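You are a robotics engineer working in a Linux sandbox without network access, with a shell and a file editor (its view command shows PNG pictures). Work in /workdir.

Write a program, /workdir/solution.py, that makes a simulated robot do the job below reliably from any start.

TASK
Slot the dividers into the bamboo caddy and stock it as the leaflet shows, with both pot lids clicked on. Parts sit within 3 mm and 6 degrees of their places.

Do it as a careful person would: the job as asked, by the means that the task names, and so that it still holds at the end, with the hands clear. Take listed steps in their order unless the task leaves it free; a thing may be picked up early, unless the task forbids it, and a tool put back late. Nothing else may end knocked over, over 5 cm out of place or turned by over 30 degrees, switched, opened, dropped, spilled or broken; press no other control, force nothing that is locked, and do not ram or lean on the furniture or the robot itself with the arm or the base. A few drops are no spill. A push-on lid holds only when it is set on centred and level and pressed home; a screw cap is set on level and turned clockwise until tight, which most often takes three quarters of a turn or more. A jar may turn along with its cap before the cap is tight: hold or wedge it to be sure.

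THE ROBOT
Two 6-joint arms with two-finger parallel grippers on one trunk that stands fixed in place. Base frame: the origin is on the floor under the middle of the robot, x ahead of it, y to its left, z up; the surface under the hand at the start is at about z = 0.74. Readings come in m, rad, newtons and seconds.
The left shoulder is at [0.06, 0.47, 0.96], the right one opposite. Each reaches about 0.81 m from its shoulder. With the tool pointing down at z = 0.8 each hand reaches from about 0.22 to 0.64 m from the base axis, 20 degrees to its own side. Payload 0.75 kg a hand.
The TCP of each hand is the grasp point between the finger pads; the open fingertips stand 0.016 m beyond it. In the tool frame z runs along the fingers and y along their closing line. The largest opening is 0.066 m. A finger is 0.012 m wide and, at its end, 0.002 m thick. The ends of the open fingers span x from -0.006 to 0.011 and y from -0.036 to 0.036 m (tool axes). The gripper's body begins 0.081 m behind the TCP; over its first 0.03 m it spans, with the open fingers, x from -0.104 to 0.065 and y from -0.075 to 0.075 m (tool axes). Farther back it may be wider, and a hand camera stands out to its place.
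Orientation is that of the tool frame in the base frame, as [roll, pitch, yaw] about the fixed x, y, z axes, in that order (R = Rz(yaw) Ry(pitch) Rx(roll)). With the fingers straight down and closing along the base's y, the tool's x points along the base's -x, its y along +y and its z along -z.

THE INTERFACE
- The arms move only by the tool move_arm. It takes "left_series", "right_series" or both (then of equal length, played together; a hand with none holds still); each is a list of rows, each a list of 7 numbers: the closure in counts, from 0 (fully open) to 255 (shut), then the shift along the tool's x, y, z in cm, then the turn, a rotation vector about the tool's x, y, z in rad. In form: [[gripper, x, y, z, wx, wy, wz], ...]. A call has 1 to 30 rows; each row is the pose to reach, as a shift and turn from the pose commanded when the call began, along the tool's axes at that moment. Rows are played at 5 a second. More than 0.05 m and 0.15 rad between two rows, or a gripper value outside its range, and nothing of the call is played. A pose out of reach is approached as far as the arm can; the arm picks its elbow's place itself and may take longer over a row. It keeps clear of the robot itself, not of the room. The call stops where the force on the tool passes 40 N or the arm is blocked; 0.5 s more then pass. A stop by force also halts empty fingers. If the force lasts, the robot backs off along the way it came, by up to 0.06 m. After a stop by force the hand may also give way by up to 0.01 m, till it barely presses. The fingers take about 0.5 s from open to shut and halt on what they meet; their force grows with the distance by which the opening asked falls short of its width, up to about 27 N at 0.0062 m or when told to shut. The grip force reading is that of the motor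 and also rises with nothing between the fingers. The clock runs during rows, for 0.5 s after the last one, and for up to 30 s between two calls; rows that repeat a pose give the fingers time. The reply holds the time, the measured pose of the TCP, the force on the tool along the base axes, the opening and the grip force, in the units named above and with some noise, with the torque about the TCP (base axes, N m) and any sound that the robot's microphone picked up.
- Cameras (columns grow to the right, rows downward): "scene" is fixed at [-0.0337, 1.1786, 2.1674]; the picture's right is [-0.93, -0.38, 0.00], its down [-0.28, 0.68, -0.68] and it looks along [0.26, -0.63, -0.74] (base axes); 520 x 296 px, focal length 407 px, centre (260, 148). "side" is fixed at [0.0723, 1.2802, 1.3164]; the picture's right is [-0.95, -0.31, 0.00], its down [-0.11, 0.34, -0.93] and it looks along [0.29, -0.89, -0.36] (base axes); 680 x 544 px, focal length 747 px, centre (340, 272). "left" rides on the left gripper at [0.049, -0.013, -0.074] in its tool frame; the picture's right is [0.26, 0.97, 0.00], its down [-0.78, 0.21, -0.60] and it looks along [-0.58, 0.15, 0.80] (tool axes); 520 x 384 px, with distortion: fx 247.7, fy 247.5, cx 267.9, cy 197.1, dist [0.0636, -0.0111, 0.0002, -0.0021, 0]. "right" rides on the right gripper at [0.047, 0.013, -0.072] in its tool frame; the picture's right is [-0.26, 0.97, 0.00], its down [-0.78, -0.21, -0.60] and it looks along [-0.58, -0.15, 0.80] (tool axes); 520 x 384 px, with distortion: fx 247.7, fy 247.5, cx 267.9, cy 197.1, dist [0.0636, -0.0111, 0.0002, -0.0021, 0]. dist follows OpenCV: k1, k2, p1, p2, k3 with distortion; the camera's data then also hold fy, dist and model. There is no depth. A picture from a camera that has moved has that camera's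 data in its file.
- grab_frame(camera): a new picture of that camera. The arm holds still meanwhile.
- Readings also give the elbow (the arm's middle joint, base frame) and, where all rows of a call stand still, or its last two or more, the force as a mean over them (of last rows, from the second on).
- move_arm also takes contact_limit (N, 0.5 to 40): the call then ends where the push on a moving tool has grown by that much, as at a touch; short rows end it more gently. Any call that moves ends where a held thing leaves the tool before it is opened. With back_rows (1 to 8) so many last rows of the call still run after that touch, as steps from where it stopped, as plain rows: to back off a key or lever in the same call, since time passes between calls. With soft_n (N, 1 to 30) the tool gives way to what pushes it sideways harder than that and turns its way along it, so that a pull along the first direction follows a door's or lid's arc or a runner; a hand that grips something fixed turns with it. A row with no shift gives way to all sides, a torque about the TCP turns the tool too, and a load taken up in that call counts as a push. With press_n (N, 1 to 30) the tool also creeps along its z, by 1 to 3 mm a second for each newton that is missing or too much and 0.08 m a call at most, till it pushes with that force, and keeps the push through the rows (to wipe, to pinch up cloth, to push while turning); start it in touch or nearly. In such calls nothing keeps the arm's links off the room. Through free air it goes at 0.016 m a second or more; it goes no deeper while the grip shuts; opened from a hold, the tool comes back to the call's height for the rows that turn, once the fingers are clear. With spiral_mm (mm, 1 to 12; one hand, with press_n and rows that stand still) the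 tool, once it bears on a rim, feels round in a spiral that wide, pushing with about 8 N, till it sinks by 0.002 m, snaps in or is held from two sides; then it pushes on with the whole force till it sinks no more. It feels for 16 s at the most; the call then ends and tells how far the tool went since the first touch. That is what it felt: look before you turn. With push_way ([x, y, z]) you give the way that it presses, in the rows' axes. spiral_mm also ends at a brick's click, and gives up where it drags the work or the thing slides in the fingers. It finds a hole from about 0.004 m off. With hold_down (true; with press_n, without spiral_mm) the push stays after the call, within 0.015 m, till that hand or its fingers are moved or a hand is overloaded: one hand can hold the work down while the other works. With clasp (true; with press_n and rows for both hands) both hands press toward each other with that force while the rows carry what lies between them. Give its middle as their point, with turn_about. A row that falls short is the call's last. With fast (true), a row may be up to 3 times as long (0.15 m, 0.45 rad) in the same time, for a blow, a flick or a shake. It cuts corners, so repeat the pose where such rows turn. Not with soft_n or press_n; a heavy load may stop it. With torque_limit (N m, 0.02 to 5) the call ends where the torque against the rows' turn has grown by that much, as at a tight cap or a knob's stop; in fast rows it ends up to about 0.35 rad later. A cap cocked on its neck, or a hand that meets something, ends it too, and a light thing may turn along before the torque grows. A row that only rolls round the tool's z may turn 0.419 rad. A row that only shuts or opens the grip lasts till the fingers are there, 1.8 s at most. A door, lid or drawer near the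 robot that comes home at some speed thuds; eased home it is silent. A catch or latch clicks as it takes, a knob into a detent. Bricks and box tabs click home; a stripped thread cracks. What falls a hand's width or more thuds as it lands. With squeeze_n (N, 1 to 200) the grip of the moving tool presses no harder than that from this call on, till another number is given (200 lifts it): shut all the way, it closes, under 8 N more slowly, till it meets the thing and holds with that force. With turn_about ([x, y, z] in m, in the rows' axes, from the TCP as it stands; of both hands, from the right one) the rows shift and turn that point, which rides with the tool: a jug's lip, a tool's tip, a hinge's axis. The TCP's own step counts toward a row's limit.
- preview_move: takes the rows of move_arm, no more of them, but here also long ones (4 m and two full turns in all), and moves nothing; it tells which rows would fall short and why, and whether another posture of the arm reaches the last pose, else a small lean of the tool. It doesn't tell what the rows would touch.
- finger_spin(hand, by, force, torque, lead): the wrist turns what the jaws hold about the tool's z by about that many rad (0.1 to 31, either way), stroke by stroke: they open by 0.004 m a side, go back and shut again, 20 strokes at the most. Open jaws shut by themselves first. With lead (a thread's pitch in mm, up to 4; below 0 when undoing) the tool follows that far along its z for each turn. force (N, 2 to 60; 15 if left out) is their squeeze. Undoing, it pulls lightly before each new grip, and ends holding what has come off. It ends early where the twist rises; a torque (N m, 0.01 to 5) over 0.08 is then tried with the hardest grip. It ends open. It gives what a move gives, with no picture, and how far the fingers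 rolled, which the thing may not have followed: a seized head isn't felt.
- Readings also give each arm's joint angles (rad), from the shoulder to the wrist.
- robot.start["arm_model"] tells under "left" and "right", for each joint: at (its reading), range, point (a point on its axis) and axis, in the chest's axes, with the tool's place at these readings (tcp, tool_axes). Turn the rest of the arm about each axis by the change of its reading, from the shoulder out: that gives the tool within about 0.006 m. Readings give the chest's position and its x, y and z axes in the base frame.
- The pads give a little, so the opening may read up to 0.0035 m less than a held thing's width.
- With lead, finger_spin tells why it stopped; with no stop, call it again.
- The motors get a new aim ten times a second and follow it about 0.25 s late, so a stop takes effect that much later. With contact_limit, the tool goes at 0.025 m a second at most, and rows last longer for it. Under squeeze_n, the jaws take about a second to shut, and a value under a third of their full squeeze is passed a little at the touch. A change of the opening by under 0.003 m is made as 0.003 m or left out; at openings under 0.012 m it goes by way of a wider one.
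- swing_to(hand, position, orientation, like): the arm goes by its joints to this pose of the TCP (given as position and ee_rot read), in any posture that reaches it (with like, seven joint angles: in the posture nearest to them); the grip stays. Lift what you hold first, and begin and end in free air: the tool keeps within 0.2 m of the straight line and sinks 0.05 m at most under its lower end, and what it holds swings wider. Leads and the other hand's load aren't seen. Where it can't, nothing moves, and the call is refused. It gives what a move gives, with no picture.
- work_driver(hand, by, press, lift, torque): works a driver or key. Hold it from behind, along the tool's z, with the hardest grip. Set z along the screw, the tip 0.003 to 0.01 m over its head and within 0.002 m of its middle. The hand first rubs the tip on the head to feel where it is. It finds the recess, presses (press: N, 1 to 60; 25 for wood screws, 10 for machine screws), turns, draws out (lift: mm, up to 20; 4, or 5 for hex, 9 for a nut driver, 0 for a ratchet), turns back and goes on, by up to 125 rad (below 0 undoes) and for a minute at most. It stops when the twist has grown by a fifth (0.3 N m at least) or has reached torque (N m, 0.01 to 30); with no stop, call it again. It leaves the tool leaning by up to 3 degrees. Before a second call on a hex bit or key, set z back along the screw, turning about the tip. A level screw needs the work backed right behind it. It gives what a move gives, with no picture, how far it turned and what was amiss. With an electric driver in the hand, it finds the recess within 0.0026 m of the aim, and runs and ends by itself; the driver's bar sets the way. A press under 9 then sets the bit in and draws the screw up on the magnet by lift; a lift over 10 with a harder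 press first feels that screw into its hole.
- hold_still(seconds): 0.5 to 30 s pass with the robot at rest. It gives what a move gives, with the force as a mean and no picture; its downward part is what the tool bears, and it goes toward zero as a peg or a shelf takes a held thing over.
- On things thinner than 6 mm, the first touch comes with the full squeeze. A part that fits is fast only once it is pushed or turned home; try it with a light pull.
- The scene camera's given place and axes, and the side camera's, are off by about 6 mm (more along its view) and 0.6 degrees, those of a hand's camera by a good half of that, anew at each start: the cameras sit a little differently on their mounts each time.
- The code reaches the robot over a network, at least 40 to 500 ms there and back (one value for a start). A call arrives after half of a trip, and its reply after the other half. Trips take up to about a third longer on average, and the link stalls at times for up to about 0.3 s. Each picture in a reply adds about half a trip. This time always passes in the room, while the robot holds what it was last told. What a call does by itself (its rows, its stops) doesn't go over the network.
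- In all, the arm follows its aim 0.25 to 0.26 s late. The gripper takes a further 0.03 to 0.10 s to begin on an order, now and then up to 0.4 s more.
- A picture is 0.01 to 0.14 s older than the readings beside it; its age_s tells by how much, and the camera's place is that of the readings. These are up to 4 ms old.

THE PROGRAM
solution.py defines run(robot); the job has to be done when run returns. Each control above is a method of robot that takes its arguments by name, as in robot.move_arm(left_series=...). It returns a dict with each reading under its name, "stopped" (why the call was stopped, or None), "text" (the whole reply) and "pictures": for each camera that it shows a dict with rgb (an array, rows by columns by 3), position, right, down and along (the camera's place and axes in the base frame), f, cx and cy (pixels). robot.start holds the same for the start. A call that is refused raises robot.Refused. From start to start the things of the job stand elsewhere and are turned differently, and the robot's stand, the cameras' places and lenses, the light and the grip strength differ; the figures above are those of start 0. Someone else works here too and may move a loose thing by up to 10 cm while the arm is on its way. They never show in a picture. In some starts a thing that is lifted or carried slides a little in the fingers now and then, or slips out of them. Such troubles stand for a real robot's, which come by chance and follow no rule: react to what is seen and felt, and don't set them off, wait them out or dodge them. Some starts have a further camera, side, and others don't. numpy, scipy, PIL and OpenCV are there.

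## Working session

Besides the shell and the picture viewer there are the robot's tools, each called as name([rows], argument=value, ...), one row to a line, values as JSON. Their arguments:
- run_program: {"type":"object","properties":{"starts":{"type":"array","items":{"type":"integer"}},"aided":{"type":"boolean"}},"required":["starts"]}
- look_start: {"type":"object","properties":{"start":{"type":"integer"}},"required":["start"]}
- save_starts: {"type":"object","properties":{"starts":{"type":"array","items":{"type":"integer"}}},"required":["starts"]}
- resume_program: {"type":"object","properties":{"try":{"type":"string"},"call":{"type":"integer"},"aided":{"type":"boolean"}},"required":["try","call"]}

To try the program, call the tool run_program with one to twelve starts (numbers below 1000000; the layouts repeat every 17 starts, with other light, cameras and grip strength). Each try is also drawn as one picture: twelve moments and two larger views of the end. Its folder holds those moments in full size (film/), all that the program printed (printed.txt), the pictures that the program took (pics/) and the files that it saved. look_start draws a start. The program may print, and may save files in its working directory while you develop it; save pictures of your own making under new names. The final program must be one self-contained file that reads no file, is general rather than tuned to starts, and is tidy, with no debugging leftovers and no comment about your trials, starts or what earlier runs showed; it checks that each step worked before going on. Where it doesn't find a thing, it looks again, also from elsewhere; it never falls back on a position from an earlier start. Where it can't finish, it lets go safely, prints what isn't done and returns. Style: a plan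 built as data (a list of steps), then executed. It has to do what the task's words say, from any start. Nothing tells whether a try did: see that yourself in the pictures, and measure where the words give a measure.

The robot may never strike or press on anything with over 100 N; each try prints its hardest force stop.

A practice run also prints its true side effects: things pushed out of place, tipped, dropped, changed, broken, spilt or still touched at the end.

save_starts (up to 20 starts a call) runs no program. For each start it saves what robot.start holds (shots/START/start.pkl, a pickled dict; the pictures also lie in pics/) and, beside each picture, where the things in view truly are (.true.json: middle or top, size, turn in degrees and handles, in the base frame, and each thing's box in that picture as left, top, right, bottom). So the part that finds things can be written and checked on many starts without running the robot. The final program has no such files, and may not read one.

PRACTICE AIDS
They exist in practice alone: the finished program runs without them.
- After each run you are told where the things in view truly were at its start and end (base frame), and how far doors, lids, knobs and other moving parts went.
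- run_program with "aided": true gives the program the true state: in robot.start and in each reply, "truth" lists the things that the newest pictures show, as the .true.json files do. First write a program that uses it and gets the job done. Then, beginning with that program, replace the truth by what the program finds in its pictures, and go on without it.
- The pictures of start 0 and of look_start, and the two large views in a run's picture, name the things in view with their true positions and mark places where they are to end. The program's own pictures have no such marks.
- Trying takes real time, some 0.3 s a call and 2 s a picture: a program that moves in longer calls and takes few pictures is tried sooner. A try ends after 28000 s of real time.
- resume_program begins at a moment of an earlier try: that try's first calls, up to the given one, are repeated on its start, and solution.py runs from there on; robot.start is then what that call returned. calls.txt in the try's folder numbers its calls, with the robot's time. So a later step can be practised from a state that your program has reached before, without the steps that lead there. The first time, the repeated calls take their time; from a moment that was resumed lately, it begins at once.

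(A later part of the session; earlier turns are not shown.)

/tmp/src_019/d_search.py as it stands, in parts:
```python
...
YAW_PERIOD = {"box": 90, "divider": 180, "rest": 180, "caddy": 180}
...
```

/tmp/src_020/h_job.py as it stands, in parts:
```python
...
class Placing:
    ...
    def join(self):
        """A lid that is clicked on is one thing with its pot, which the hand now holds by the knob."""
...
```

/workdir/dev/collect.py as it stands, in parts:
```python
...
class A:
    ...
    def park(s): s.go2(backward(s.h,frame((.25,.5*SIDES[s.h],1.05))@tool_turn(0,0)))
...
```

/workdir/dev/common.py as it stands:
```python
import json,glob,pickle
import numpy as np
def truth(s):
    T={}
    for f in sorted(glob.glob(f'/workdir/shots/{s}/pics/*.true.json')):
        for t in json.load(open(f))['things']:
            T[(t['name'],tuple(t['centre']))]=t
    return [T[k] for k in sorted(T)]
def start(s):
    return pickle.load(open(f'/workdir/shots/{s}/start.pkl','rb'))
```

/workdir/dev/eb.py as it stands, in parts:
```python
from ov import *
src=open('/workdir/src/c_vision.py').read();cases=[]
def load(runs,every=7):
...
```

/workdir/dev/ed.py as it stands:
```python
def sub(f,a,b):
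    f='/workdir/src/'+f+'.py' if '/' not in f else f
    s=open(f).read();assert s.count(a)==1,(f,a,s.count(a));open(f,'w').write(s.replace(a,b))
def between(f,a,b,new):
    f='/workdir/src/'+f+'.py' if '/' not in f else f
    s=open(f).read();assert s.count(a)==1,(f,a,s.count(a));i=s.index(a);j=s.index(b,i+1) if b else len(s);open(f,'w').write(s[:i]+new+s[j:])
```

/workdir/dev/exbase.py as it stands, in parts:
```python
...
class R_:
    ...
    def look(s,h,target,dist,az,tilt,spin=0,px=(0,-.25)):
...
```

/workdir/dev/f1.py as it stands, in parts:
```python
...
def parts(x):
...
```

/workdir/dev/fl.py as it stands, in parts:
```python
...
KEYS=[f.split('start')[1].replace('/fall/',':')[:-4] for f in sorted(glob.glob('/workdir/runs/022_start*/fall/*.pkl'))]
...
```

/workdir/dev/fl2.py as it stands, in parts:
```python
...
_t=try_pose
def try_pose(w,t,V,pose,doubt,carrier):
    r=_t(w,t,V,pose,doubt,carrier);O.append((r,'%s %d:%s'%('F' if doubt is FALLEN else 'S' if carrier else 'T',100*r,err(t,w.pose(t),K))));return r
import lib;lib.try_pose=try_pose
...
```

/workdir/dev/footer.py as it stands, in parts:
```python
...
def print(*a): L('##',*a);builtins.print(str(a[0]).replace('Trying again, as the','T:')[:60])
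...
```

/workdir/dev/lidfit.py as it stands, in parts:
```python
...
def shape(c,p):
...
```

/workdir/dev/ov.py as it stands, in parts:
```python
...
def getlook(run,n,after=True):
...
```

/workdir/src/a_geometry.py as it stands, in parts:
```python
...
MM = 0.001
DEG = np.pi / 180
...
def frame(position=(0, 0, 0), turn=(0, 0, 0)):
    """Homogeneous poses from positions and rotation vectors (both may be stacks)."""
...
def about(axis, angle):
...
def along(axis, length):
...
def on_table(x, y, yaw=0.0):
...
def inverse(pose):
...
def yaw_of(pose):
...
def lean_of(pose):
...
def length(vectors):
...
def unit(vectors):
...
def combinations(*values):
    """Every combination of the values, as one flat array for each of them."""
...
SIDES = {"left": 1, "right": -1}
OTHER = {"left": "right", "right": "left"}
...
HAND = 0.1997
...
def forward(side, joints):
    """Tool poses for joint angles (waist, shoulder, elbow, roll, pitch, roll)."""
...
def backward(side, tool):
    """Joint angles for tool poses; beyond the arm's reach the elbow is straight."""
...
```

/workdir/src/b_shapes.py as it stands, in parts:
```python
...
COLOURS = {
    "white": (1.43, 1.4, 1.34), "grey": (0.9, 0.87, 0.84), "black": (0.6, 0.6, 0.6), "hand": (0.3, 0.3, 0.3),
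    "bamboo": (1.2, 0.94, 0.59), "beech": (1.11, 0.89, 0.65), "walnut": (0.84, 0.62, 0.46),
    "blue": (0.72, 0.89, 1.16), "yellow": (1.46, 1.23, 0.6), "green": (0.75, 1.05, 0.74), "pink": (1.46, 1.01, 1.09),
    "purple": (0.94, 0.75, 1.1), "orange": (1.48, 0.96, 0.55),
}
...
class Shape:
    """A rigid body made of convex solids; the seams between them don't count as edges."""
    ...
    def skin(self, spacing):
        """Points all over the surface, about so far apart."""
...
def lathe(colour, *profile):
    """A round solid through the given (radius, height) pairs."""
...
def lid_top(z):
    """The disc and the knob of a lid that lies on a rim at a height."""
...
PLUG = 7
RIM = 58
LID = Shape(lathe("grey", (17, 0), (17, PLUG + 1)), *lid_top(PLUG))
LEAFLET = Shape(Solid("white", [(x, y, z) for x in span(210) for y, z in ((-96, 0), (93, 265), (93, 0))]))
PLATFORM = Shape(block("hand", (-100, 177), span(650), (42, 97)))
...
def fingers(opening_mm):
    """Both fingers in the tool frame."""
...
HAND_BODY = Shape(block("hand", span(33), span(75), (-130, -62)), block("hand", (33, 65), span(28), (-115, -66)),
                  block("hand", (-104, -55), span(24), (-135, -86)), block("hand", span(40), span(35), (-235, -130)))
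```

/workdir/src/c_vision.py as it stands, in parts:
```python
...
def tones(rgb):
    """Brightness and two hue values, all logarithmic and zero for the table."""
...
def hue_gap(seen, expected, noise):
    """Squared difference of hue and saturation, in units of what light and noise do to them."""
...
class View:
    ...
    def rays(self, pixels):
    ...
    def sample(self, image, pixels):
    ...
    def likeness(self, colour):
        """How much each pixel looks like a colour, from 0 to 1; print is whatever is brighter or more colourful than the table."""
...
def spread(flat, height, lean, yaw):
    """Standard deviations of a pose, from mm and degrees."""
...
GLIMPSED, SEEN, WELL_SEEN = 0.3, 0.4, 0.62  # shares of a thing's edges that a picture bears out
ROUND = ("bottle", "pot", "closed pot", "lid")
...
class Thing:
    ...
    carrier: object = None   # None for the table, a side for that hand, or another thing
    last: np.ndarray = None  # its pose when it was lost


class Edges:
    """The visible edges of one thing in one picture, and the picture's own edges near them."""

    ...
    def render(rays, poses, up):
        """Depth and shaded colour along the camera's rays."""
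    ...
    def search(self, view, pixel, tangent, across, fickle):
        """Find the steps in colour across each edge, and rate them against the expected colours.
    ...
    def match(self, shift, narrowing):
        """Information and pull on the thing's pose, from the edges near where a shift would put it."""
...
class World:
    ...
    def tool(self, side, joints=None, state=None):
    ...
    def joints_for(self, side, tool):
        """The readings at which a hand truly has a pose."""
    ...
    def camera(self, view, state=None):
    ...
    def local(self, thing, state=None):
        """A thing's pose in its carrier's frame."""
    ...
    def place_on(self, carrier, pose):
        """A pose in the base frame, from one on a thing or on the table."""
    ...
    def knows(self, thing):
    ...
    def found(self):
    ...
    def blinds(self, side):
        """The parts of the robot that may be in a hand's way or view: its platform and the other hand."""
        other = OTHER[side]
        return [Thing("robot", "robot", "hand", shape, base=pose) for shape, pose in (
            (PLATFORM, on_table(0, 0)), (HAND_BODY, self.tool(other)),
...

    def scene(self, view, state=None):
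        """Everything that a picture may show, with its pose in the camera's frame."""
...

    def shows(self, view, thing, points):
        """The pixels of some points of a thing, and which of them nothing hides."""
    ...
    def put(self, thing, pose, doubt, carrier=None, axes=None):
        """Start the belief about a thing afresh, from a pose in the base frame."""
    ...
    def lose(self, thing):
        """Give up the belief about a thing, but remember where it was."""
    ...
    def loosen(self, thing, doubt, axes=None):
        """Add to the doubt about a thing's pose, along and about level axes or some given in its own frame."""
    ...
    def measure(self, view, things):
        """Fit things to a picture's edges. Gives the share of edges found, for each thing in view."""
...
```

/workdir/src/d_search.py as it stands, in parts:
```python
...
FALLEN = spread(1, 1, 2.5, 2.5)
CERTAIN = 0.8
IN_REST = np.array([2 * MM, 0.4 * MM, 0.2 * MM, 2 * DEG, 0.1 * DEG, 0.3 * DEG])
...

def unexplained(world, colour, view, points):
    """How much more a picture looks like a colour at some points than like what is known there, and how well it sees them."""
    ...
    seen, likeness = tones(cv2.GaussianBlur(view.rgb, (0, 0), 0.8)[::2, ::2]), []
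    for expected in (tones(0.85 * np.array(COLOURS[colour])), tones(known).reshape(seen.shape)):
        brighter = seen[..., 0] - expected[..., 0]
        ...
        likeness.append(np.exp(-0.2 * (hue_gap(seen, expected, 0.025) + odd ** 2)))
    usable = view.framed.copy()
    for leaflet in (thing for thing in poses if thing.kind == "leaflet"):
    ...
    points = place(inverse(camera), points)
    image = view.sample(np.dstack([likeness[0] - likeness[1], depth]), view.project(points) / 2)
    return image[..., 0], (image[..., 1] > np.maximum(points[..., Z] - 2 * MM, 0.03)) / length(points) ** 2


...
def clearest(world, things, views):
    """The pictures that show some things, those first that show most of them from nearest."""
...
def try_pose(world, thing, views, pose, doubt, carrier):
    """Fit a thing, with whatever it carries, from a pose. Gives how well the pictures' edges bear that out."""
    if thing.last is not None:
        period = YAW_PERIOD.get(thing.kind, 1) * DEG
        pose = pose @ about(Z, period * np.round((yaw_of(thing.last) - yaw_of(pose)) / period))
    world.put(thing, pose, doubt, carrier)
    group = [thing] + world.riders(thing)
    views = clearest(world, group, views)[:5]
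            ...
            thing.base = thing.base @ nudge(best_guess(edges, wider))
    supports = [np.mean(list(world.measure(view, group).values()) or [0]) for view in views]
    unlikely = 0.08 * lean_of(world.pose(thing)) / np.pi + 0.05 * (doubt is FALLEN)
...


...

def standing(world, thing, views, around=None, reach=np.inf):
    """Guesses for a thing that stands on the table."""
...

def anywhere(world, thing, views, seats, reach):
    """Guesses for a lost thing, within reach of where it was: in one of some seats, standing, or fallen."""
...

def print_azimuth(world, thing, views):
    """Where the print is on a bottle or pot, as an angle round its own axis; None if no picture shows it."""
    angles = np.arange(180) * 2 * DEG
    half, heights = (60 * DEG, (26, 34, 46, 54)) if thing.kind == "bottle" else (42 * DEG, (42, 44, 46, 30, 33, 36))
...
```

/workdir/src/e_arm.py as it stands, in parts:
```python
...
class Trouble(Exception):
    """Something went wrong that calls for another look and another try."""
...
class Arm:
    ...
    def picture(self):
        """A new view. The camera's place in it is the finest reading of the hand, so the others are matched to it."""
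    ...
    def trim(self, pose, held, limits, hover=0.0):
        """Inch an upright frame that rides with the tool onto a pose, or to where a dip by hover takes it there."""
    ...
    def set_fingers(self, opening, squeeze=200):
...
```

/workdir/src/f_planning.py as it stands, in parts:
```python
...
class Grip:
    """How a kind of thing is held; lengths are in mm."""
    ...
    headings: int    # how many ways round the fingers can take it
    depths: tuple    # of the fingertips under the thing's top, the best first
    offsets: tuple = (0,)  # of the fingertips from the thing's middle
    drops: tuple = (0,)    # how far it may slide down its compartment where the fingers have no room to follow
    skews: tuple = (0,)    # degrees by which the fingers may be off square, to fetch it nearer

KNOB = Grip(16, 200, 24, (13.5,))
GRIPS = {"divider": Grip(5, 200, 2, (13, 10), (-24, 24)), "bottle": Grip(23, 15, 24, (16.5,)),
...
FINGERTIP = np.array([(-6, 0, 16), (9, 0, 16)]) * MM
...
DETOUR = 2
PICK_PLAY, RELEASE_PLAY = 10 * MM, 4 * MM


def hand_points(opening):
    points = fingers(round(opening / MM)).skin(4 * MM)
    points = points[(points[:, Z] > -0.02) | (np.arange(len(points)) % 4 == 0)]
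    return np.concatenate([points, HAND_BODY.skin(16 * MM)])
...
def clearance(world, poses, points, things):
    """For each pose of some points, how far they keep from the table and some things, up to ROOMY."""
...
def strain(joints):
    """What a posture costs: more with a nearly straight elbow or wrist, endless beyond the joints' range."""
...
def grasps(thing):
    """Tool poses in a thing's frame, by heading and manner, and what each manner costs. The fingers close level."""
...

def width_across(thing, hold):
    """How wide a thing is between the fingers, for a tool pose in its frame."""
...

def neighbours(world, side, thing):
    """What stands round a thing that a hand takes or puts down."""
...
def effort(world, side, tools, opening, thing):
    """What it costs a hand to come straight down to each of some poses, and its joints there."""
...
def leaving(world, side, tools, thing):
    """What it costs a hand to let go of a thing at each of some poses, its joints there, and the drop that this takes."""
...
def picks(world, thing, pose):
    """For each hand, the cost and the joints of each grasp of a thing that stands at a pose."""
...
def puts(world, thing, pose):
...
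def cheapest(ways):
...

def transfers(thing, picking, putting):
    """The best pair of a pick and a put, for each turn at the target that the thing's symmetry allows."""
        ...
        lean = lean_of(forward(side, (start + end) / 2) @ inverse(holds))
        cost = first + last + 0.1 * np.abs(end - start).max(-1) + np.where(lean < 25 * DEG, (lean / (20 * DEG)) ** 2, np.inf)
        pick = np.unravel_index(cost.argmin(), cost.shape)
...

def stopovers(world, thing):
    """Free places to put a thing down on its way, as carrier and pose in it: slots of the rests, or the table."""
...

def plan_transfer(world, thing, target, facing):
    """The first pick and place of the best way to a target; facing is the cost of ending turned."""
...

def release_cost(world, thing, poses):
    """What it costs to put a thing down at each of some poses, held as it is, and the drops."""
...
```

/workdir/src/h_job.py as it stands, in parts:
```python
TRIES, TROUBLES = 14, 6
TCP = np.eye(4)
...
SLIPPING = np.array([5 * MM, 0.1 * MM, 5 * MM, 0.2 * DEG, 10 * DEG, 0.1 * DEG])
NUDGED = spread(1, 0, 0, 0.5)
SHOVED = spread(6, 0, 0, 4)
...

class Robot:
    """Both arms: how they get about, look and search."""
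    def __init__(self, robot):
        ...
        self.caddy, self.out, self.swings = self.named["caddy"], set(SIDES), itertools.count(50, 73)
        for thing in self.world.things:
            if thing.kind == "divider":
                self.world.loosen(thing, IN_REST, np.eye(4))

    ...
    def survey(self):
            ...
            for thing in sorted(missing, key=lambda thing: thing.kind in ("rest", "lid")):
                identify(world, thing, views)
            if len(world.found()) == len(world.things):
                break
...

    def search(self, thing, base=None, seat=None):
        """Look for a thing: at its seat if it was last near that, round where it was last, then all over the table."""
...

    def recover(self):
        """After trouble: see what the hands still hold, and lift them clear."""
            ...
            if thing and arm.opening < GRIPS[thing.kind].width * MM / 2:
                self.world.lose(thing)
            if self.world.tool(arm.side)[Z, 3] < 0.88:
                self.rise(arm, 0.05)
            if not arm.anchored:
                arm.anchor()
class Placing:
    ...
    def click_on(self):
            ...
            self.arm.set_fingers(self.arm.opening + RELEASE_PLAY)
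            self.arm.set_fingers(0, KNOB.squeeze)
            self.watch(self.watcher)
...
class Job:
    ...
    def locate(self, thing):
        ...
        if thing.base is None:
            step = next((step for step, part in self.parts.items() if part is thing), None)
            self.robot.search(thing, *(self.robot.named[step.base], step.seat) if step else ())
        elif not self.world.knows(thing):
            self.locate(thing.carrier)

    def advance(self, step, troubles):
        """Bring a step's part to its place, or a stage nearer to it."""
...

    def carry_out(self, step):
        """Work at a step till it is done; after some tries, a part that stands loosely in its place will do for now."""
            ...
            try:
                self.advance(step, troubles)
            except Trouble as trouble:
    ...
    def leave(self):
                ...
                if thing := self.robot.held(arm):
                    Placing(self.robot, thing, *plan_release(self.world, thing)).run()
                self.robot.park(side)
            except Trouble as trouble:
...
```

```bash
cd /workdir/dev && python - <<'EOF'
from ed import *
sub('d_search',"CERTAIN = 0.8","CERTAIN = 0.88")
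sub('d_search',"for expected in (tones(0.85 * np.array(COLOURS[colour])), tones(known).reshape(seen.shape)):","for expected in (*tones(0.85 * np.array([COLOURS[colour], COLOURS[\"white\"]])), tones(known).reshape(seen.shape)):")
sub('d_search',"np.dstack([likeness[0] - likeness[1], depth])","np.dstack([np.max(likeness[:2], 0) - likeness[2], depth])")
EOF
(NV=4 python fl2.py > /tmp/f4.txt 2>&1 &) ; python fl2.py | grep -v ' n1 '; sleep 5; echo; grep -v ' n1 ' /tmp/f4.txt
```

```text
2:longd        -- 102 | T 38:0/102 d178 | S 36:0/102 d35 | F 30:144/102 d7 n17 18s
2:shampoo      OK 91 | F 64:90/91 d5 | F 62:89/91 d6 | F 36:82/91 d4 n8 8s
2:shortd1      OK 118 | F 84:118/118 d6 | F 84:118/118 d6 | F 75:61/118 d5 n15 13s
2:shortd3      OK 0 | F 79:116/117 d6 | F 79:116/117 d5 | F 75:64/117 d5 n17 12s
2:showergel    OK 91 | F 85:92/91 d6 | F 85:92/91 d6 | F 40:80/91 d7 n12 9s
5:longd        OK 0 | T 98:0/0 d2 | S 33:0/0 d72 n2 2s
5:padpot       OK 0 | T 73:0/0 d254 | T 68:0/0 d3 | T 36:0/0 d253 n14 10s
5:shampoo      OK 91 | F 87:92/91 d1 | F 87:92/91 d1 | F 85:92/91 d1 n12 11s
5:shortd1      OK 0 | F 91:1/0 d3 | T 73:0/0 d237 | T 49:0/0 d215 n6 5s
5:shortd3      OK 0 | F 88:1/0 d4 | F 84:101/102 d4 | F 72:78/102 d4 n9 7s
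5:showergel    OK 91 | F 86:90/91 d3 | F 85:92/91 d3 | F 84:92/91 d3 n13 13s
9:lid1         OK 130 | F 74:127/130 d4 | F 70:128/130 d3 | F 68:49/130 d6 n15 10s
9:lid2         OK 130 | F 68:47/130 d8 | F 66:128/130 d3 | F 61:120/130 d5 n15 7s
9:longd        OK 0 | F 82:0/0 d4 | S 82:0/0 d8 | F 78:180/0 d3 n17 10s
9:padpot       OK 0 | F 81:89/0 d149 | F 80:92/0 d149 | T 78:0/0 d4 n12 6s
9:shampoo      OK 91 | F 86:90/91 d1 | F 86:90/91 d1 | F 84:92/91 d1 n12 6s
9:shortd3      OK 0 | S 97:0/0 d3 | S 83:0/0 d214 n2 0s
9:showercapbox OK 42 | F 91:42/42 d3 | T 39:0/42 d10 | T 33:0/42 d10 n5 3s
9:swabpot      OK 90 | F 87:91/90 d5 | F 77:89/90 d5 | F 30:158/90 d6 n16 6s

2:longd        -- 102 | T 44:0/102 d180 | F 33:21/102 d57 | S 32:0/102 d36 n17 11s
2:shampoo      OK 91 | F 55:90/91 d7 | F 54:90/91 d7 | F 26:83/91 d6 n16 9s
2:shortd1      OK 118 | F 85:119/118 d5 | F 85:119/118 d5 | F 73:69/118 d5 n15 8s
2:shortd3      OK 0 | F 86:1/0 d4 | F 85:117/117 d6 | F 81:116/117 d6 n17 10s
2:showergel    OK 91 | F 86:92/91 d7 | F 83:92/91 d7 | F 81:92/91 d7 n16 9s
5:longd        OK 0 | T 99:0/0 d2 | S 30:0/0 d70 n2 2s
5:padpot       OK 0 | T 79:0/0 d255 | T 76:0/0 d3 | F 34:88/0 d202 n12 7s
5:shampoo      OK 91 | F 87:92/91 d0 | F 42:78/91 d2 | F 38:61/91 d27 n14 8s
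5:shortd1      OK 0 | F 89:1/0 d3 | T 82:0/0 d236 | T 71:0/0 d215 n6 4s
5:shortd3      OK 0 | F 88:3/0 d4 | F 83:105/102 d4 | F 70:76/102 d3 n11 7s
5:showergel    OK 91 | F 85:91/91 d3 | F 84:91/91 d3 | F 80:91/91 d3 n14 9s
9:lid1         OK 130 | F 72:124/130 d4 | F 56:42/130 d8 | T 48:0/130 d2 n16 9s
9:lid2         OK 130 | F 71:145/130 d4 | F 67:46/130 d8 | F 65:122/130 d4 n14 8s
9:padpot       OK 0 | F 79:92/0 d147 | T 78:0/0 d4 | F 70:89/0 d149 n16 8s
9:shampoo      OK 91 | F 90:89/91 d2 | F 48:85/91 d2 | T 10:0/91 d39 n6 3s
9:shortd3      OK 0 | S 92:0/0 d4 | S 83:0/0 d215 n2 0s
9:showercapbox OK 42 | F 91:42/42 d3 | T 42:0/42 d19 | T 28:0/42 d10 n5 4s
9:swabpot      OK 90 | F 90:90/90 d6 | T 21:0/90 d283 | T 20:0/90 d12 n5 3s
```

```bash
cd /workdir/dev && cat > eb3.py <<'EOF'
from ov import *
C=[]
for run in ['021_start13','021_start37','020_start29','020_start32']:
    N=len(glob.glob(f'/workdir/runs/{run}/ov/*.pkl'))
    for n in range(N-45,N-6):
        w,T,v=getlook(run,n)
        C+=[(w,v,t) for t in w.found() if t.kind=='lid']
for c in((.9,.87,.84),(1.05,1.02,.97),(1.2,1.16,1.1),(1.43,1.4,1.34)):
    COLOURS['plug']=c;S=Shape(lathe("plug", (17, 0), (17, PLUG + 1)), *lid_top(PLUG));R={}
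    for w,v,t in C:
        t.shape=S;o=[]
        for d in((0,0,0),(3,2,0),(-2,1,0)):
            P=w.scene(v);P[t]=P[t]@frame(np.array(d)*MM);e=Edges(v,t,P,w.camera(v)[Z,:3],np.eye(6)*1e-8)
            if e.count>=20: e.match(np.zeros(6),0);o.append(e.support)
        if len(o)==3: R.setdefault('table' if t.carrier is None else 'own' if t.carrier==v.side else 'other',[]).append(o+[e.count/100])
    print(c,{k:(len(r),(100*np.mean(r,0)).astype(int)) for k,r in R.items()})
EOF
python eb3.py
```

```text
(0.9, 0.87, 0.84) {'table': (15, array([90, 15, 32, 40])), 'own': (6, array([82, 18, 26, 45])), 'other': (23, array([82, 29, 48, 32]))}
(1.05, 1.02, 0.97) {'table': (15, array([90, 15, 32, 40])), 'own': (6, array([82, 18, 26, 45])), 'other': (23, array([82, 29, 48, 33]))}
(1.2, 1.16, 1.1) {'table': (15, array([90, 15, 32, 40])), 'own': (6, array([82, 18, 26, 45])), 'other': (23, array([86, 29, 49, 30]))}
(1.43, 1.4, 1.34) {'table': (15, array([90, 15, 32, 40])), 'own': (6, array([82, 18, 26, 45])), 'other': (23, array([82, 29, 47, 32]))}
```

```bash
cd /workdir/dev && python - <<'EOF'
from ed import *
sub('b_shapes','''"white": (1.43, 1.4, 1.34), "grey": (0.9, 0.87, 0.84), "black": (0.6, 0.6, 0.6), "hand": (0.3, 0.3, 0.3),
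''','''"white": (1.43, 1.4, 1.34), "cream": (1.2, 1.16, 1.1), "grey": (0.9, 0.87, 0.84),
    "black": (0.6, 0.6, 0.6), "hand": (0.3, 0.3, 0.3),
''')
sub('b_shapes','LID = Shape(lathe("grey"','LID = Shape(lathe("cream"')
between('d_search',"def unexplained(","    usable = view.framed",'''def resemblance(seen, rgb):
    """How much some tones look like a colour, in light or in shade; from 0 to 1."""
    expected = tones(rgb)
    brighter = seen[..., 0] - expected[..., 0]
    return np.exp(-0.2 * (hue_gap(seen, expected, 0.025) + (brighter / np.where(brighter > 0, 0.17, 0.3)) ** 2))


def unexplained(world, colour, view, points):
    """How much more a picture looks like a colour or a label at some points than like what is known there.

    Gives that, and how well it sees the points.
    """
    camera, poses = world.camera(view), world.scene(view)
    pixels = np.stack(np.meshgrid(*[np.arange(0, n, 2) for n in view.size]), -1)
    depth, known = Edges.render(view.rays(pixels.reshape(-1, 2)), poses, camera[Z, :3])
    seen = tones(cv2.GaussianBlur(view.rgb, (0, 0), 0.8)[::2, ::2])
    vote = (np.max([resemblance(seen, 0.85 * np.array(COLOURS[own])) for own in (colour, "white")], 0)
            - resemblance(seen, known.reshape(seen.shape)))
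''')
sub('d_search',"np.dstack([np.max(likeness[:2], 0) - likeness[2], depth])","np.dstack([vote, depth])")
sub('d_search','''def try_pose(''','''def colouring(world, thing, view):
    """How well a thing's faces have their colours in a picture."""
    pixels, visible = world.shows(view, thing, thing.shape.skin(4 * MM))
    _, expected = Edges.render(view.rays(pixels[visible]), world.scene(view), world.camera(view)[Z, :3])
    return resemblance(tones(view.sample(view.rgb, pixels[None])[0, visible]), expected).sum() / max(1, visible.sum())


def try_pose(''')
sub('/workdir/dev/fl2.py',"'%s %d:%s'%('F' if doubt is FALLEN else 'S' if carrier else 'T',100*r,","'%s %d c%d:%s'%('F' if doubt is FALLEN else 'S' if carrier else 'T',100*r,100*np.mean([colouring(w,t,v) for v in clearest(w,[t],V)[:5]] or [0]),")
EOF
python fl2.py $(python -c "from fl import *;print(*KEYS[:14])") > /tmp/f4.txt & python fl2.py $(python -c "from fl import *;print(*KEYS[14:])"); wait; cat /tmp/f4.txt
```

```text
5:padpot       OK 0 | T 73 c13:0/0 d254 | T 68 c50:0/0 d3 | T 36 c22:0/0 d253 n14 13s
5:shampoo      OK 91 | F 87 c60:92/91 d1 | F 87 c61:92/91 d1 | F 85 c61:92/91 d1 n12 12s
5:shortd1      OK 0 | F 91 c62:1/0 d3 | T 73 c38:0/0 d237 | T 49 c35:0/0 d215 n6 6s
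5:shortd3      OK 0 | F 88 c60:1/0 d4 | F 84 c59:101/102 d4 | F 72 c56:78/102 d4 n9 8s
5:showercapbox OK 0 | T 93 c70:0/0 d2 n1 1s
5:showergel    OK 91 | F 86 c73:90/91 d3 | F 85 c73:92/91 d3 | F 84 c73:92/91 d3 n13 14s
5:swabpot      OK 0 | T 99 c79:0/0 d3 n1 1s
9:lid1         OK 130 | F 76 c57:128/130 d4 | F 75 c57:129/130 d3 | F 65 c20:41/130 d8 n15 11s
9:lid2         OK 130 | F 68 c50:130/130 d4 | F 66 c20:48/130 d8 | F 60 c54:130/130 d4 n15 8s
9:longd        OK 0 | F 82 c58:0/0 d4 | S 82 c56:0/0 d8 | F 78 c56:180/0 d3 n17 11s
9:padpot       OK 0 | F 81 c2:89/0 d149 | F 80 c13:92/0 d149 | T 78 c59:0/0 d4 n12 6s
9:shampoo      OK 91 | F 86 c67:90/91 d1 | F 86 c67:90/91 d1 | F 84 c68:92/91 d1 n12 7s
9:shortd1      OK 0 | S 91 c60:0/0 d3 n1 0s
9:shortd3      OK 0 | S 97 c62:0/0 d3 | S 83 c60:0/0 d214 n2 0s
9:showercapbox OK 42 | F 91 c71:42/42 d3 | T 39 c55:0/42 d10 | T 33 c52:0/42 d10 n5 3s
9:swabpot      OK 90 | F 87 c80:91/90 d5 | F 77 c83:89/90 d5 | F 30 c73:158/90 d6 n16 7s
2:lid1         OK 0 | T 99 c67:0/0 d8 n1 1s
2:lid2         OK 0 | T 95 c62:0/0 d6 n1 1s
2:longd        -- 102 | T 38 c33:0/102 d178 | S 36 c29:0/102 d35 | F 30 c13:144/102 d7 n17 17s
2:padpot       OK 0 | T 90 c15:0/0 d177 n1 1s
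2:shampoo      OK 91 | F 64 c45:90/91 d5 | F 62 c47:89/91 d6 | F 36 c44:82/91 d4 n8 9s
2:shortd1      OK 118 | F 84 c66:118/118 d6 | F 84 c66:118/118 d6 | F 75 c62:61/118 d5 n15 13s
2:shortd3      OK 0 | F 79 c66:116/117 d6 | F 79 c66:116/117 d5 | F 75 c66:64/117 d5 n17 13s
2:showercapbox OK 0 | T 96 c65:0/0 d7 n1 1s
2:showergel    OK 91 | F 85 c66:92/91 d6 | F 85 c66:92/91 d6 | F 40 c56:80/91 d7 n12 9s
2:swabpot      OK 0 | T 98 c80:0/0 d7 n1 1s
5:bathcubebox  OK 0 | T 95 c51:0/0 d2 n1 1s
5:lid1         OK 0 | T 94 c64:0/0 d4 n1 1s
5:lid2         OK 0 | T 97 c63:0/0 d3 n1 1s
5:longd        OK 0 | T 98 c47:0/0 d2 | S 33 c26:0/0 d72 n2 2s
```

```bash
cd /workdir/dev && cat > eb4.py <<'EOF'
from ov import *
for run in sys.argv[1:]:
    N=len(glob.glob(f'/workdir/runs/{run}/ov/*.pkl'));R={}
    for n in range(1,min(N,70),2):
        try: w,T,v=getlook(run+'/../'+run,n)
        except Exception as e: continue
        for t in w.found():
            if t.kind!='leaflet' and t.carrier not in SIDES and (t.colour in('black','white','walnut','beech') or n%8==1) and w.shows(v,t,t.shape.points[::3])[1].mean()>.15: R.setdefault(t.colour[:3]+t.kind[0]+('*' if t.carrier is T['caddy'] else ''),[]).append(colouring(w,t,v))
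    print(run[4:],' '.join('%s %d'%(k,100*np.mean(r)) for k,r in sorted(R.items())),flush=True)
EOF
python eb4.py $(cd ../runs; ls -d 019*) > /tmp/f4.txt & python eb4.py $(cd ../runs; ls -d 020* 021*); wait; cat /tmp/f4.txt
```

```text
start20 bamc 50 beel 58 blap 35 blub 54 orab 61 pinb 59 purb 62 wald 47 wald* 57 walr 55 yelb 46
start21 bamc 53 beel 45 blap 44 blub 55 greb 52 pinb 41 wald 52 wald* 52 walr 60 whip 71
start29 bamc 52 beel 57 blap 60 blub 50 greb 71 pinb 59 purb 73 wald 62 wald* 61 walr 59 whip 80 yelb 53
start32 bamc 53 beel 54 blap 42 blub 24 orab 59 pinb 44 purb 44 wald 47 wald* 61 walr 61 whip 66 yelb 52
start11 bamc 49 beel 57 blap 62 blub 53 pinb 58 wald 58 wald* 56 walr 57 whip 71 yelb 38
start13 bamc 57 beel 53 blap 46 blub 67 greb 67 orab 63 pinb 70 wald 52 wald* 49 walr 63 yelb 50
start14 bamc 62 beel 42 blap 32 greb 60 orab 70 pinb 62 purb 72 wald 48 walr 48 whip 73
start16 bamc 50 beel 42 blap 39 greb 55 pinb 71 purb 63 wald 47 wald* 56 walr 49 whip 48 yelb 54
start37 bamc 57 beel 59 blap 48 blub 57 orab 65 pinb 54 wald 52 wald* 52 walr 61
start38 bamc 65 beel 53 blub 56 greb 53 orab 51 purb 65 wald 57 wald* 55 walr 67 whip 72
start0 bamc 47 beel 56 blap 60 blub* 15 greb 56 orab 66 pinb 66 purb 31 wald 63 wald* 60 walr 63 whip 69
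start1 
start10 
start12 
start2 
start3 
start5 
start6 
start7 
start8 
```

```bash
cd /workdir/dev && python - <<'EOF'
from ed import *
between('d_search',"    supports = [np.mean(list(world.measure(view, group)","def standing(",'''    if len(views) < 2:
        return 0
    supports = [np.mean(list(world.measure(view, group).values()) or [0]) for view in views]
    miscoloured = max(0, 0.35 - np.mean([colouring(world, thing, view) for view in views]))
    unlikely = 0.08 * lean_of(world.pose(thing)) / np.pi + 0.05 * (doubt is FALLEN)
    return (np.mean(supports) + np.median(supports)) / 2 - miscoloured - unlikely


def identify(world, thing, views, guesses, enough=0.5):
    """Believe the guess (pose, doubt and carrier) that is borne out best, if any is well enough."""
    start = best = None, None, world.state, world.cov
    for pose, doubt, carrier in guesses:
        world.state, world.cov = world.state.copy(), world.cov.copy()
        score = try_pose(world, thing, views, pose, doubt, carrier)
        if score > enough:
            best, enough = (thing.base, thing.carrier, world.state, world.cov), score
        thing.base, thing.carrier, world.state, world.cov = start
        if score > CERTAIN:
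            break
    thing.base, thing.carrier, world.state, world.cov = best
    return best is not start


''')
between('d_search',"\n\ndef print_azimuth(",None,"")

P='f_planning'
sub(P,'''    depths: tuple    # of the fingertips under the thing's top, the best first
''','''    depths: tuple    # of the fingertips under the thing's top, the best first
    body: tuple      # x, z, roll in degrees and width of the spots where it may be pinched once it has fallen
''')
between(P,"KNOB = Grip(","TILTS =",'''WAIST = (0, 15, 0, 40), (0, 30, 0, 40)
GRIPS = {"divider": Grip(5, 200, 2, (13, 10), ((35, 18, 0, 5), (35, 18, 90, 36)), (-24, 24)),
         "bottle": Grip(23, 15, 24, (16.5,), ((0, 18, 0, 38), (0, 34, 0, 38), (0, 50, 0, 38))),
         "box": Grip(40, 7, 4, (13, 10, 7.5), WAIST, (0, -9, 9), (0, 9, 18), (0, -14, 14, -28, 28)),
         "pot": Grip(40, 12, 24, (14, 10), WAIST, drops=(0, 9, 18)),
         "lid": Grip(16, 200, 24, (13.5,), ((0, 10.5, 0, 41),)),
         "closed pot": Grip(16, 200, 24, (13.5,), WAIST)}
''')
sub(P,"PICK_PLAY, RELEASE_PLAY = 10 * MM, 4 * MM\n",'''PICK_PLAY, RELEASE_PLAY = 10 * MM, 4 * MM
TOPPLED = 25 * DEG
MEETING = frame((0.36, 0, 1.0))
ATTITUDES = frame(turn=Rotation.random(2500, np.random.default_rng(0)).as_rotvec())
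STAND_OFF, WITHDRAWN = 0.035, 0.1
''')
between(P,"def width_across(","def neighbours(",'''def pinches(thing):
    """Tool poses in a thing's frame that take its body from any side, its widths there, and what each costs."""
    body = np.array(GRIPS[thing.kind].body) * (MM, MM, DEG, MM)
    spot, heading, swing, spin, depth = combinations(range(len(body)), turns_of(thing), np.arange(24) * 15 * DEG,
                                                     (0,) if thing.kind in ROUND else (0, np.pi), np.array([4, 8, 12]) * MM)
    x, z, roll, width = body[spot].T
    holds = (about(Z, heading) @ along(X, x) @ along(Z, z) @ about(X, roll) @ about(Y, swing) @ about(Z, spin)
             @ frame(-FINGERTIP.mean(0)) @ along(Z, depth))
    off_centre = np.abs(z - 0.4 * thing.shape.height) / (20 * MM)
    return holds, width, np.abs(depth - 8 * MM) / (10 * MM) + off_centre + np.maximum(-holds[:, Z, Z], 0)


def width_across(thing, hold):
    """How wide a thing's top is between the fingers, for a tool pose in its frame."""
    return GRIPS[thing.kind].width * MM * (1 if thing.kind in ROUND else np.abs(hold[:2, Y]).sum())


def squared_up(thing, hold, opening):
    """A tool pose in a thing's frame, as it is once the pads have centred it and, by the opening, lie flat on it."""
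    skewed = thing.kind == "box" and opening > (GRIPS["box"].width + 1.5) * MM
    closing = unit(hold[:3, Y] * (1, 1, 0)) if skewed or thing.kind in ROUND else unit(np.round(0.75 * hold[:3, Y]))
    spot = hold[:3, 3]
    centred = spot - closing * (closing @ (spot - thing.shape.middle))
    return frame(centred, np.cross(hold[:3, Y], closing)) @ frame(-spot) @ hold


def lead_in(world, thing, grasp, height, back=0.0):
    """The tool on its way to a grasp: from above, square to the closing line, or over the top of a thing in a hand."""
    pose = world.pose(thing)
    up, closing = pose[:3, Z] if thing.carrier in SIDES else np.eye(3)[Z], (pose @ grasp)[:3, Y]
    return frame(height * unit(up - closing * (closing @ up))) @ pose @ grasp @ along(Z, -back)


''')
sub(P,"np.where(lean < 25 * DEG, (lean","np.where(lean < TOPPLED, (lean")
between(P,"def plan_transfer(","def release_cost(",'''def plan_transfer(world, thing, target):
    """The first pick and place of the best way to a target; None if there is none."""
    skews = {skew * DEG: picks(world, thing, world.pose(thing) @ about(Z, skew * DEG)) for skew in GRIPS[thing.kind].skews}
    skew = min(skews, key=lambda skew: cheapest(skews[skew]) + (2 * DETOUR + abs(skew) / (14 * DEG) if skew else 0))
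    picking, putting = skews[skew], puts(world, thing, target)
    best = Transfer(np.inf) if skew else transfer(thing, picking, putting)
    for stopover in stopovers(world, thing):
        if best.cost <= DETOUR + 1.5 * (cheapest(picking) + cheapest(putting)) + 0.5:
            break
        pose = world.place_on(*stopover)
        onward = DETOUR + transfer(thing, picks(world, thing, pose), putting).cost
        if onward < best.cost:
            way = transfer(thing, picking, puts(world, thing, pose))
            way.cost, way.stopover = way.cost + onward, stopover
            best = min(best, way, key=lambda way: way.cost)
    if not np.isfinite(best.cost):
        return None
    best.grasp, best.turn = about(Z, skew) @ best.grasp, best.turn - skew
    return best


def meeting_cost(side, tools):
    """What some poses cost a hand that meets the other one: it keeps to its own side, and its camera looks down."""
    wrist = (tools[..., :3, 3] - HAND * tools[..., :3, Z]) * (1, SIDES[side], 1)
    near, far = (backward(side, tools @ along(Z, -back)) for back in (0, WITHDRAWN))
    possible = (wrist > (0.17, 0.06, 0.97)).all(-1) & (wrist[..., X] < 0.45) & (np.abs(near - far).max(-1) < 0.7)
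    return np.where(possible, strain(near) + strain(far) + 2 * tools[..., Z, :3] @ (-0.6, 0, 0.8), np.inf)


def onward_costs(world, side, thing, target):
    """For each grasp, what it costs a hand to leave a thing at its target or at a stop on the way."""
    holds, awkward = grasps(thing)
    poses = [target] + [world.place_on(*stopover) for stopover in stopovers(world, thing)[:6]]
    return awkward + np.min([leaving(world, side, pose @ holds, thing)[0].min(0) + DETOUR * (pose is not target)
                             for pose in poses], 0)


def plan_handover(world, giver, thing, hold, width, onward):
    """What it costs to pass a thing to the other hand, the pose to offer it in, and that hand's grasp."""
    holds, cost = grasps(thing)[0].reshape(-1, 4, 4), onward.ravel()
    apart = np.isfinite(cost) & (holds[:, :3, Z] @ hold[:3, Z] < 0.25)
    holds, cost = holds[apart], cost[apart]
    body, tips = hand_parts(MEETING @ hold, width + PICK_PLAY)
    points = hand_points(GRIPS[thing.kind].width * MM + PICK_PLAY)
    for own, theirs, least in ((points, tips, 2 * MM), (points, body, 10 * MM), (HAND_BODY.skin(16 * MM), tips, 10 * MM)):
        gap = np.min([clearance(world, MEETING @ along(Z, up) @ holds, own, [theirs]) for up in (0, STAND_OFF)], 0)
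        cost = cost + np.where(gap > least, 3 * least / np.maximum(gap, least), np.inf)
    offers = MEETING @ ATTITUDES @ frame(-thing.shape.middle)
    giving = meeting_cost(giver, offers @ hold)
    offer, grasp = combinations(np.argsort(giving)[:500], np.argsort(cost)[:120])
    total = giving[offer] + cost[grasp] + meeting_cost(OTHER[giver], offers[offer] @ holds[grasp])
    best = total.argmin()
    return total[best], offers[offer[best]], holds[grasp[best]]


def plan_rescue(world, thing, target):
    """The hand, the pinch and its width with which a fallen thing is best taken, to be passed to the other hand."""
    holds, widths, awkward = pinches(thing)
    tools = along(Z, 4 * MM) @ world.pose(thing) @ holds   # the fingertips may touch the table
    slant = np.pi - lean_of(tools)
    awkward = awkward + np.where(slant < 60 * DEG, (slant / (45 * DEG)) ** 2 + (tools[:, Z, Y] / 0.35) ** 2, np.inf)
    options = []
    for side in SIDES:
        cost, onward = awkward.copy(), onward_costs(world, OTHER[side], thing, target)
        for width in set(widths):
            own = np.isfinite(cost) & (widths == width)
            cost[own] += effort(world, side, tools[own], width + PICK_PLAY, thing)[0]
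        for i in np.argsort(cost)[[0, 1, 3, 7, 15, 31]]:
            if cost[i] < min([option[0] for option in options] + [np.inf]) - DETOUR and np.isfinite(onward).any():
                handover = plan_handover(world, side, thing, holds[i], widths[i], onward)[0]
                options.append((cost[i] + handover, side, holds[i], widths[i]))
    cost, *best = min(options, key=lambda option: option[0], default=[np.inf])
    if not np.isfinite(cost):
        raise Trouble(f"no hand can bring the {thing.name} to its place")
    return best


''')
between(P,"def transfers(","def stopovers(",'''def transfer(thing, picking, putting):
    """The best pair of a pick and a put, with any turn at the target that the thing's symmetry allows."""
    holds, best = grasps(thing)[0], Transfer(np.inf)
    for side, (k, turn) in itertools.product(SIDES, enumerate(turns_of(thing))):
        (first, start), (last, end) = picking[side], (np.roll(part, -k, 0) for part in putting[side])
        lean = lean_of(forward(side, (start + end) / 2) @ inverse(holds))
        cost = first + last + 0.1 * np.abs(end - start).max(-1) + np.where(lean < TOPPLED, (lean / (20 * DEG)) ** 2, np.inf)
        pick = np.unravel_index(cost.argmin(), cost.shape)
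        if cost[pick] < best.cost:
            best = Transfer(cost[pick], side, holds[pick], turn)
    return best


''')
between('c_vision','''        other = OTHER[side]
        return [Thing("robot"''',"    def scene(",'''        platform = Thing("robot", "robot", "hand", PLATFORM, base=on_table(0, 0))
        return [platform] + hand_parts(self.tool(OTHER[side]), self.openings[OTHER[side]])

''')
sub('c_vision',"class Edges:",'''def hand_parts(tool, opening):
    """A hand's body and its fingers, as things."""
    return [Thing("robot", "robot", "hand", shape, base=tool) for shape in (HAND_BODY, fingers(round(opening / MM)))]


class Edges:''')
sub('c_vision',"    last: np.ndarray = None  # its pose when it was lost","    last: np.ndarray = field(default_factory=lambda: on_table(0.4, 0))  # its pose when it was lost")
sub('d_search','''    if thing.last is not None:
        period = YAW_PERIOD.get(thing.kind, 1) * DEG
        pose = pose @ about(Z, period * np.round((yaw_of(thing.last) - yaw_of(pose)) / period))
    world.put(thing, pose, doubt, carrier)
''','''    period = YAW_PERIOD.get(thing.kind, 1) * DEG
    world.put(thing, pose @ about(Z, period * np.round((yaw_of(thing.last) - yaw_of(pose)) / period)), doubt, carrier)
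''')

J='h_job'
sub(J,"identify(world, thing, views)\n            if len","identify(world, thing, views, standing(world, thing, views))\n            if len")
sub(J,'''        for thing in self.world.things:
            if thing.kind == "divider":
''','''        self.vouched = None  # a thing that a search found just where it had been missed
        self.pinched = None  # a thing that is held by its body, till the other hand takes it over
        self.taken_at = {}   # for each hand, its pose at the last pick
        for thing in self.world.things:
            if thing.kind == "divider":
''')
sub(J,"NUDGED = spread","PINCHED = spread(2, 2, 5, 5)\nNUDGED = spread")
between(J,"    def search(self, thing","    def recover(",'''    def search(self, thing, seats):
        """Look for a thing in ever wider circles round where it was last, then all over the table."""
        world, views = self.world, []
        seats = seats + stopovers(world, thing) if thing.kind == "divider" else seats
        for distance, reach, enough in ((0.22, 0.13, 0.65), (0.33, 0.2, 0.6), (0.33, 0.28, 0.55), (None, 1.5, 0.48)):
            views += self.circle(thing.last, distance) if distance else self.sweep()
            if identify(world, thing, views, anywhere(world, thing, views, seats, reach), enough):
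                self.vouched = thing if length((world.pose(thing) - thing.last)[:3, 3]) < 6 * MM else None
                return
        raise Trouble(f"the {thing.name} isn't found")

    def expect(self, thing, support):
        """Make sure that a picture showed a thing; else it counts as lost, or the rest that it stands in does."""
        if support.get(thing, 0) < GLIMPSED and thing.carrier not in SIDES and movable(thing) is not self.vouched:
            self.world.lose(movable(thing))
            raise Trouble(f"the {thing.name} isn't where it was")

    def take(self, arm, thing, grasp, width):
        """Close in on a thing from its stand-off, looking on the way, and grip it."""
        world, over = self.world, functools.partial(lead_in, self.world, thing, grasp)
        for wider, height in ((6 * MM, 0.026), (0, 0.016)):
            arm.set_fingers(width + PICK_PLAY + wider)
            world.loosen(movable(thing), NUDGED)
            self.expect(thing, self.look(arm, movable(thing)))
            arm.reach(over(height), TCP)
        arm.trim(over(0.01), TCP, spread(1.5, 4, 1.5, 1.5))
        for height in (0.005, 0):
            arm.reach(over(height), TCP)
        arm.set_fingers(0, GRIPS[thing.kind].squeeze)
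        if not width / 2 < arm.opening < width + 2.5 * MM:
            arm.set_fingers(width + PICK_PLAY)
            if thing.carrier not in SIDES:
                world.lose(thing)
            raise Trouble(f"the fingers missed the {thing.name}")
        hold = inverse(world.pose(thing)) @ world.tool(arm.side)
        world.put(thing, world.tool(arm.side) @ inverse(squared_up(thing, hold, arm.opening)), IN_HAND, arm.side, hold)
        self.pinched = None

    def pick(self, thing, side, grasp, width):
        world, arm = self.world, self.arms[side]
        self.park(OTHER[side])
        self.travel(arm, world.joints_for(side, lead_in(world, thing, grasp, STAND_OFF, STAND_OFF)))
        self.take(arm, thing, grasp, width)
        self.taken_at[side] = world.tool(side)

    def hand_over(self, thing, target):
        """Pass a pinched thing to the other hand, which takes it by its top."""
        world, giver, taker = self.world, self.arms[thing.carrier], self.arms[OTHER[thing.carrier]]
        self.rise(giver, 0.02)
        self.park(taker.side)
        world.loosen(thing, PINCHED)
        self.look(giver, thing)
        cost, offer, grasp = plan_handover(world, giver.side, thing, inverse(world.local(thing)), giver.opening,
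                                           onward_costs(world, taker.side, thing, target))
        if not np.isfinite(cost):
            raise Trouble(f"the {thing.name} can't be passed on as it is held")
        self.travel(giver, world.joints_for(giver.side, offer @ inverse(world.local(thing))))
        self.travel(taker, world.joints_for(taker.side, lead_in(world, thing, grasp, STAND_OFF, WITHDRAWN)))
        world.loosen(thing, PINCHED)
        for arm in (taker, giver):
            self.look(arm, thing)
        try:
            taker.reach(lead_in(world, thing, grasp, STAND_OFF, STAND_OFF), TCP, pace=0.01)
            self.take(taker, thing, grasp, width_across(thing, grasp))
            giver.set_fingers(giver.opening + PICK_PLAY)
        finally:
            free = OTHER[thing.carrier]
            self.arms[free].reach(world.tool(free) @ along(Z, -WITHDRAWN), TCP, learn=False)

    def lay_back(self, thing):
        """Leave a pinched thing lying where it was taken."""
        arm = self.arms[thing.carrier]
        self.park(OTHER[arm.side])
        self.travel(arm, self.world.joints_for(arm.side, along(Z, STAND_OFF) @ self.taken_at[arm.side]))
        arm.reach(along(Z, HOVER) @ self.taken_at[arm.side], TCP)
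        arm.set_fingers(arm.opening + PICK_PLAY)
        self.world.lose(thing)
        self.rise(arm, STAND_OFF)

''')
sub(J,'''class Robot:''','''def movable(thing):
    """What would be shifted with a thing: the rest that it stands in, or only itself."""
    return thing.carrier if getattr(thing.carrier, "kind", None) == "rest" else thing


class Robot:''')
sub(J,"KNOB.squeeze",'GRIPS["lid"].squeeze')
sub(J,'''            step = next((step for step, part in self.parts.items() if part is thing), None)
            self.robot.search(thing, *(self.robot.named[step.base], step.seat) if step else ())
''','''            seats = [(self.robot.named[step.base], step.seat) for step, part in self.parts.items() if part is thing]
            self.robot.search(thing, [seat for seat in seats if self.world.knows(seat[0])])
''')
between(J,"    def advance(","    def carry_out(",'''    def fetch(self, thing, base, seat):
        """Carry a thing to its seat or to a stop on the way; one that can't be taken by its top is only picked up."""
        world, target = self.world, self.world.place_on(base, seat)
        way = plan_transfer(world, thing, target) if lean_of(world.pose(thing)) < TOPPLED else None
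        if way:
            base, seat = way.stopover or (base, seat)
            self.robot.pick(thing, way.side, way.grasp, width_across(thing, way.grasp))
            Placing(self.robot, thing, base, seat @ about(Z, way.turn)).run()
        else:
            self.robot.pick(thing, *plan_rescue(world, thing, target))
            self.robot.pinched = thing

    def put_aside(self, thing):
        if thing is self.robot.pinched:
            self.robot.lay_back(thing)
        else:
            Placing(self.robot, thing, *plan_release(self.world, thing)).run()

    def advance(self, step, afresh):
        """Bring a step's part to its place, or a stage nearer to it; afresh, a part in a hand is put aside first."""
        world, base = self.world, self.robot.named[step.base]
        for needed in (self.robot.caddy, base):
            self.locate(needed)
        thing, target = self.part_for(step), world.place_on(base, step.seat)
        if not world.knows(thing):
            self.locate(thing)
        elif thing.carrier not in SIDES:
            self.fetch(thing, base, step.seat)
        elif thing is self.robot.pinched and not afresh:
            self.robot.hand_over(thing, target)
        else:
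            turns = about(Z, turns_of(thing))
            costs, _ = release_cost(world, thing, target @ turns)
            if afresh or not np.isfinite(costs.min()):
                self.put_aside(thing)
            else:
                Placing(self.robot, thing, base, step.seat @ turns[costs.argmin()]).run()

''')
sub(J,"self.advance(step, troubles)","self.advance(step, afresh=troubles % 3 == 2)")
sub(J,"Placing(self.robot, thing, *plan_release(self.world, thing)).run()\n                self.robot.park","self.put_aside(thing)\n                self.robot.park")
sub(J,'''< SEEN:
                world.lose(thing)
        return all(''','''< SEEN:
                world.lose(thing)
                self.locate(thing)
        return all(''')
sub(J,"TRIES, TROUBLES = 14, 6","TRIES, TROUBLES = 24, 8")
EOF
cat p2.py
```

```text
from lib import *
import common
def layout(s):
    K=common.truth(s);w=World(make_things());T={t.name:t for t in w.things};used=[]
    for sd in SIDES: w.joints[sd]=backward(sd,frame((0.27,0.5*SIDES[sd],1.05))@tool_turn(0,0));w.openings[sd]=.066
    for t in w.things:
        if t.kind in('divider','leaflet'): continue
        n={'long rest':'long divider','short rest':'short divider'}.get(t.name,tname(t));c=[k for k in K if k['name']==n and id(k) not in used]
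        if not c: print('missing',s,n);continue
        if t.kind=='rest': p=np.mean([k['centre'] for k in c],0)
        else: p=c[0]['centre'];used.append(id(c[0]))
        w.put(t,on_table(p[0],p[1],c[0]['yaw']*DEG),ON_TABLE*0)
    w.mark_table();return w,T
def steps(w,T):
    done=[]
    for st in dict.fromkeys(PLAN):
        tg=w.place_on(T[st.base],st.seat);t=min([t for t in w.things if t.name.startswith(st.part) and t not in done and w.knows(t)],key=lambda t:length((w.pose(t)-tg)[:3,3]),default=None)
        if t is None: continue
        yield st,t,tg
        done.append(t);w.put(t,tg,ON_TABLE*0,T[st.base])
if __name__=='__main__':
  for s in map(int,sys.argv[1:]):
    w,T=layout(s);o=[];t0=time.time()
    for st,t,tg in steps(w,T):
        if os.environ.get('KIND',t.kind)!=t.kind: continue
        H,aw=grasps(t);g=GRIPS[t.kind];R=[]
        for pose,play in((w.pose(t),PICK_PLAY),(tg,RELEASE_PLAY)):
            R.append(min((effort(w,sd,pose@H,g.width*MM+play,t)[0]+aw).min() for sd in SIDES))
        o.append('%s %.1f/%.1f'%(t.name[:3],*R))
    print(s,w.pose(T['caddy'])[:2,3],round(yaw_of(w.pose(T['caddy']))/DEG),' '.join(o))
```

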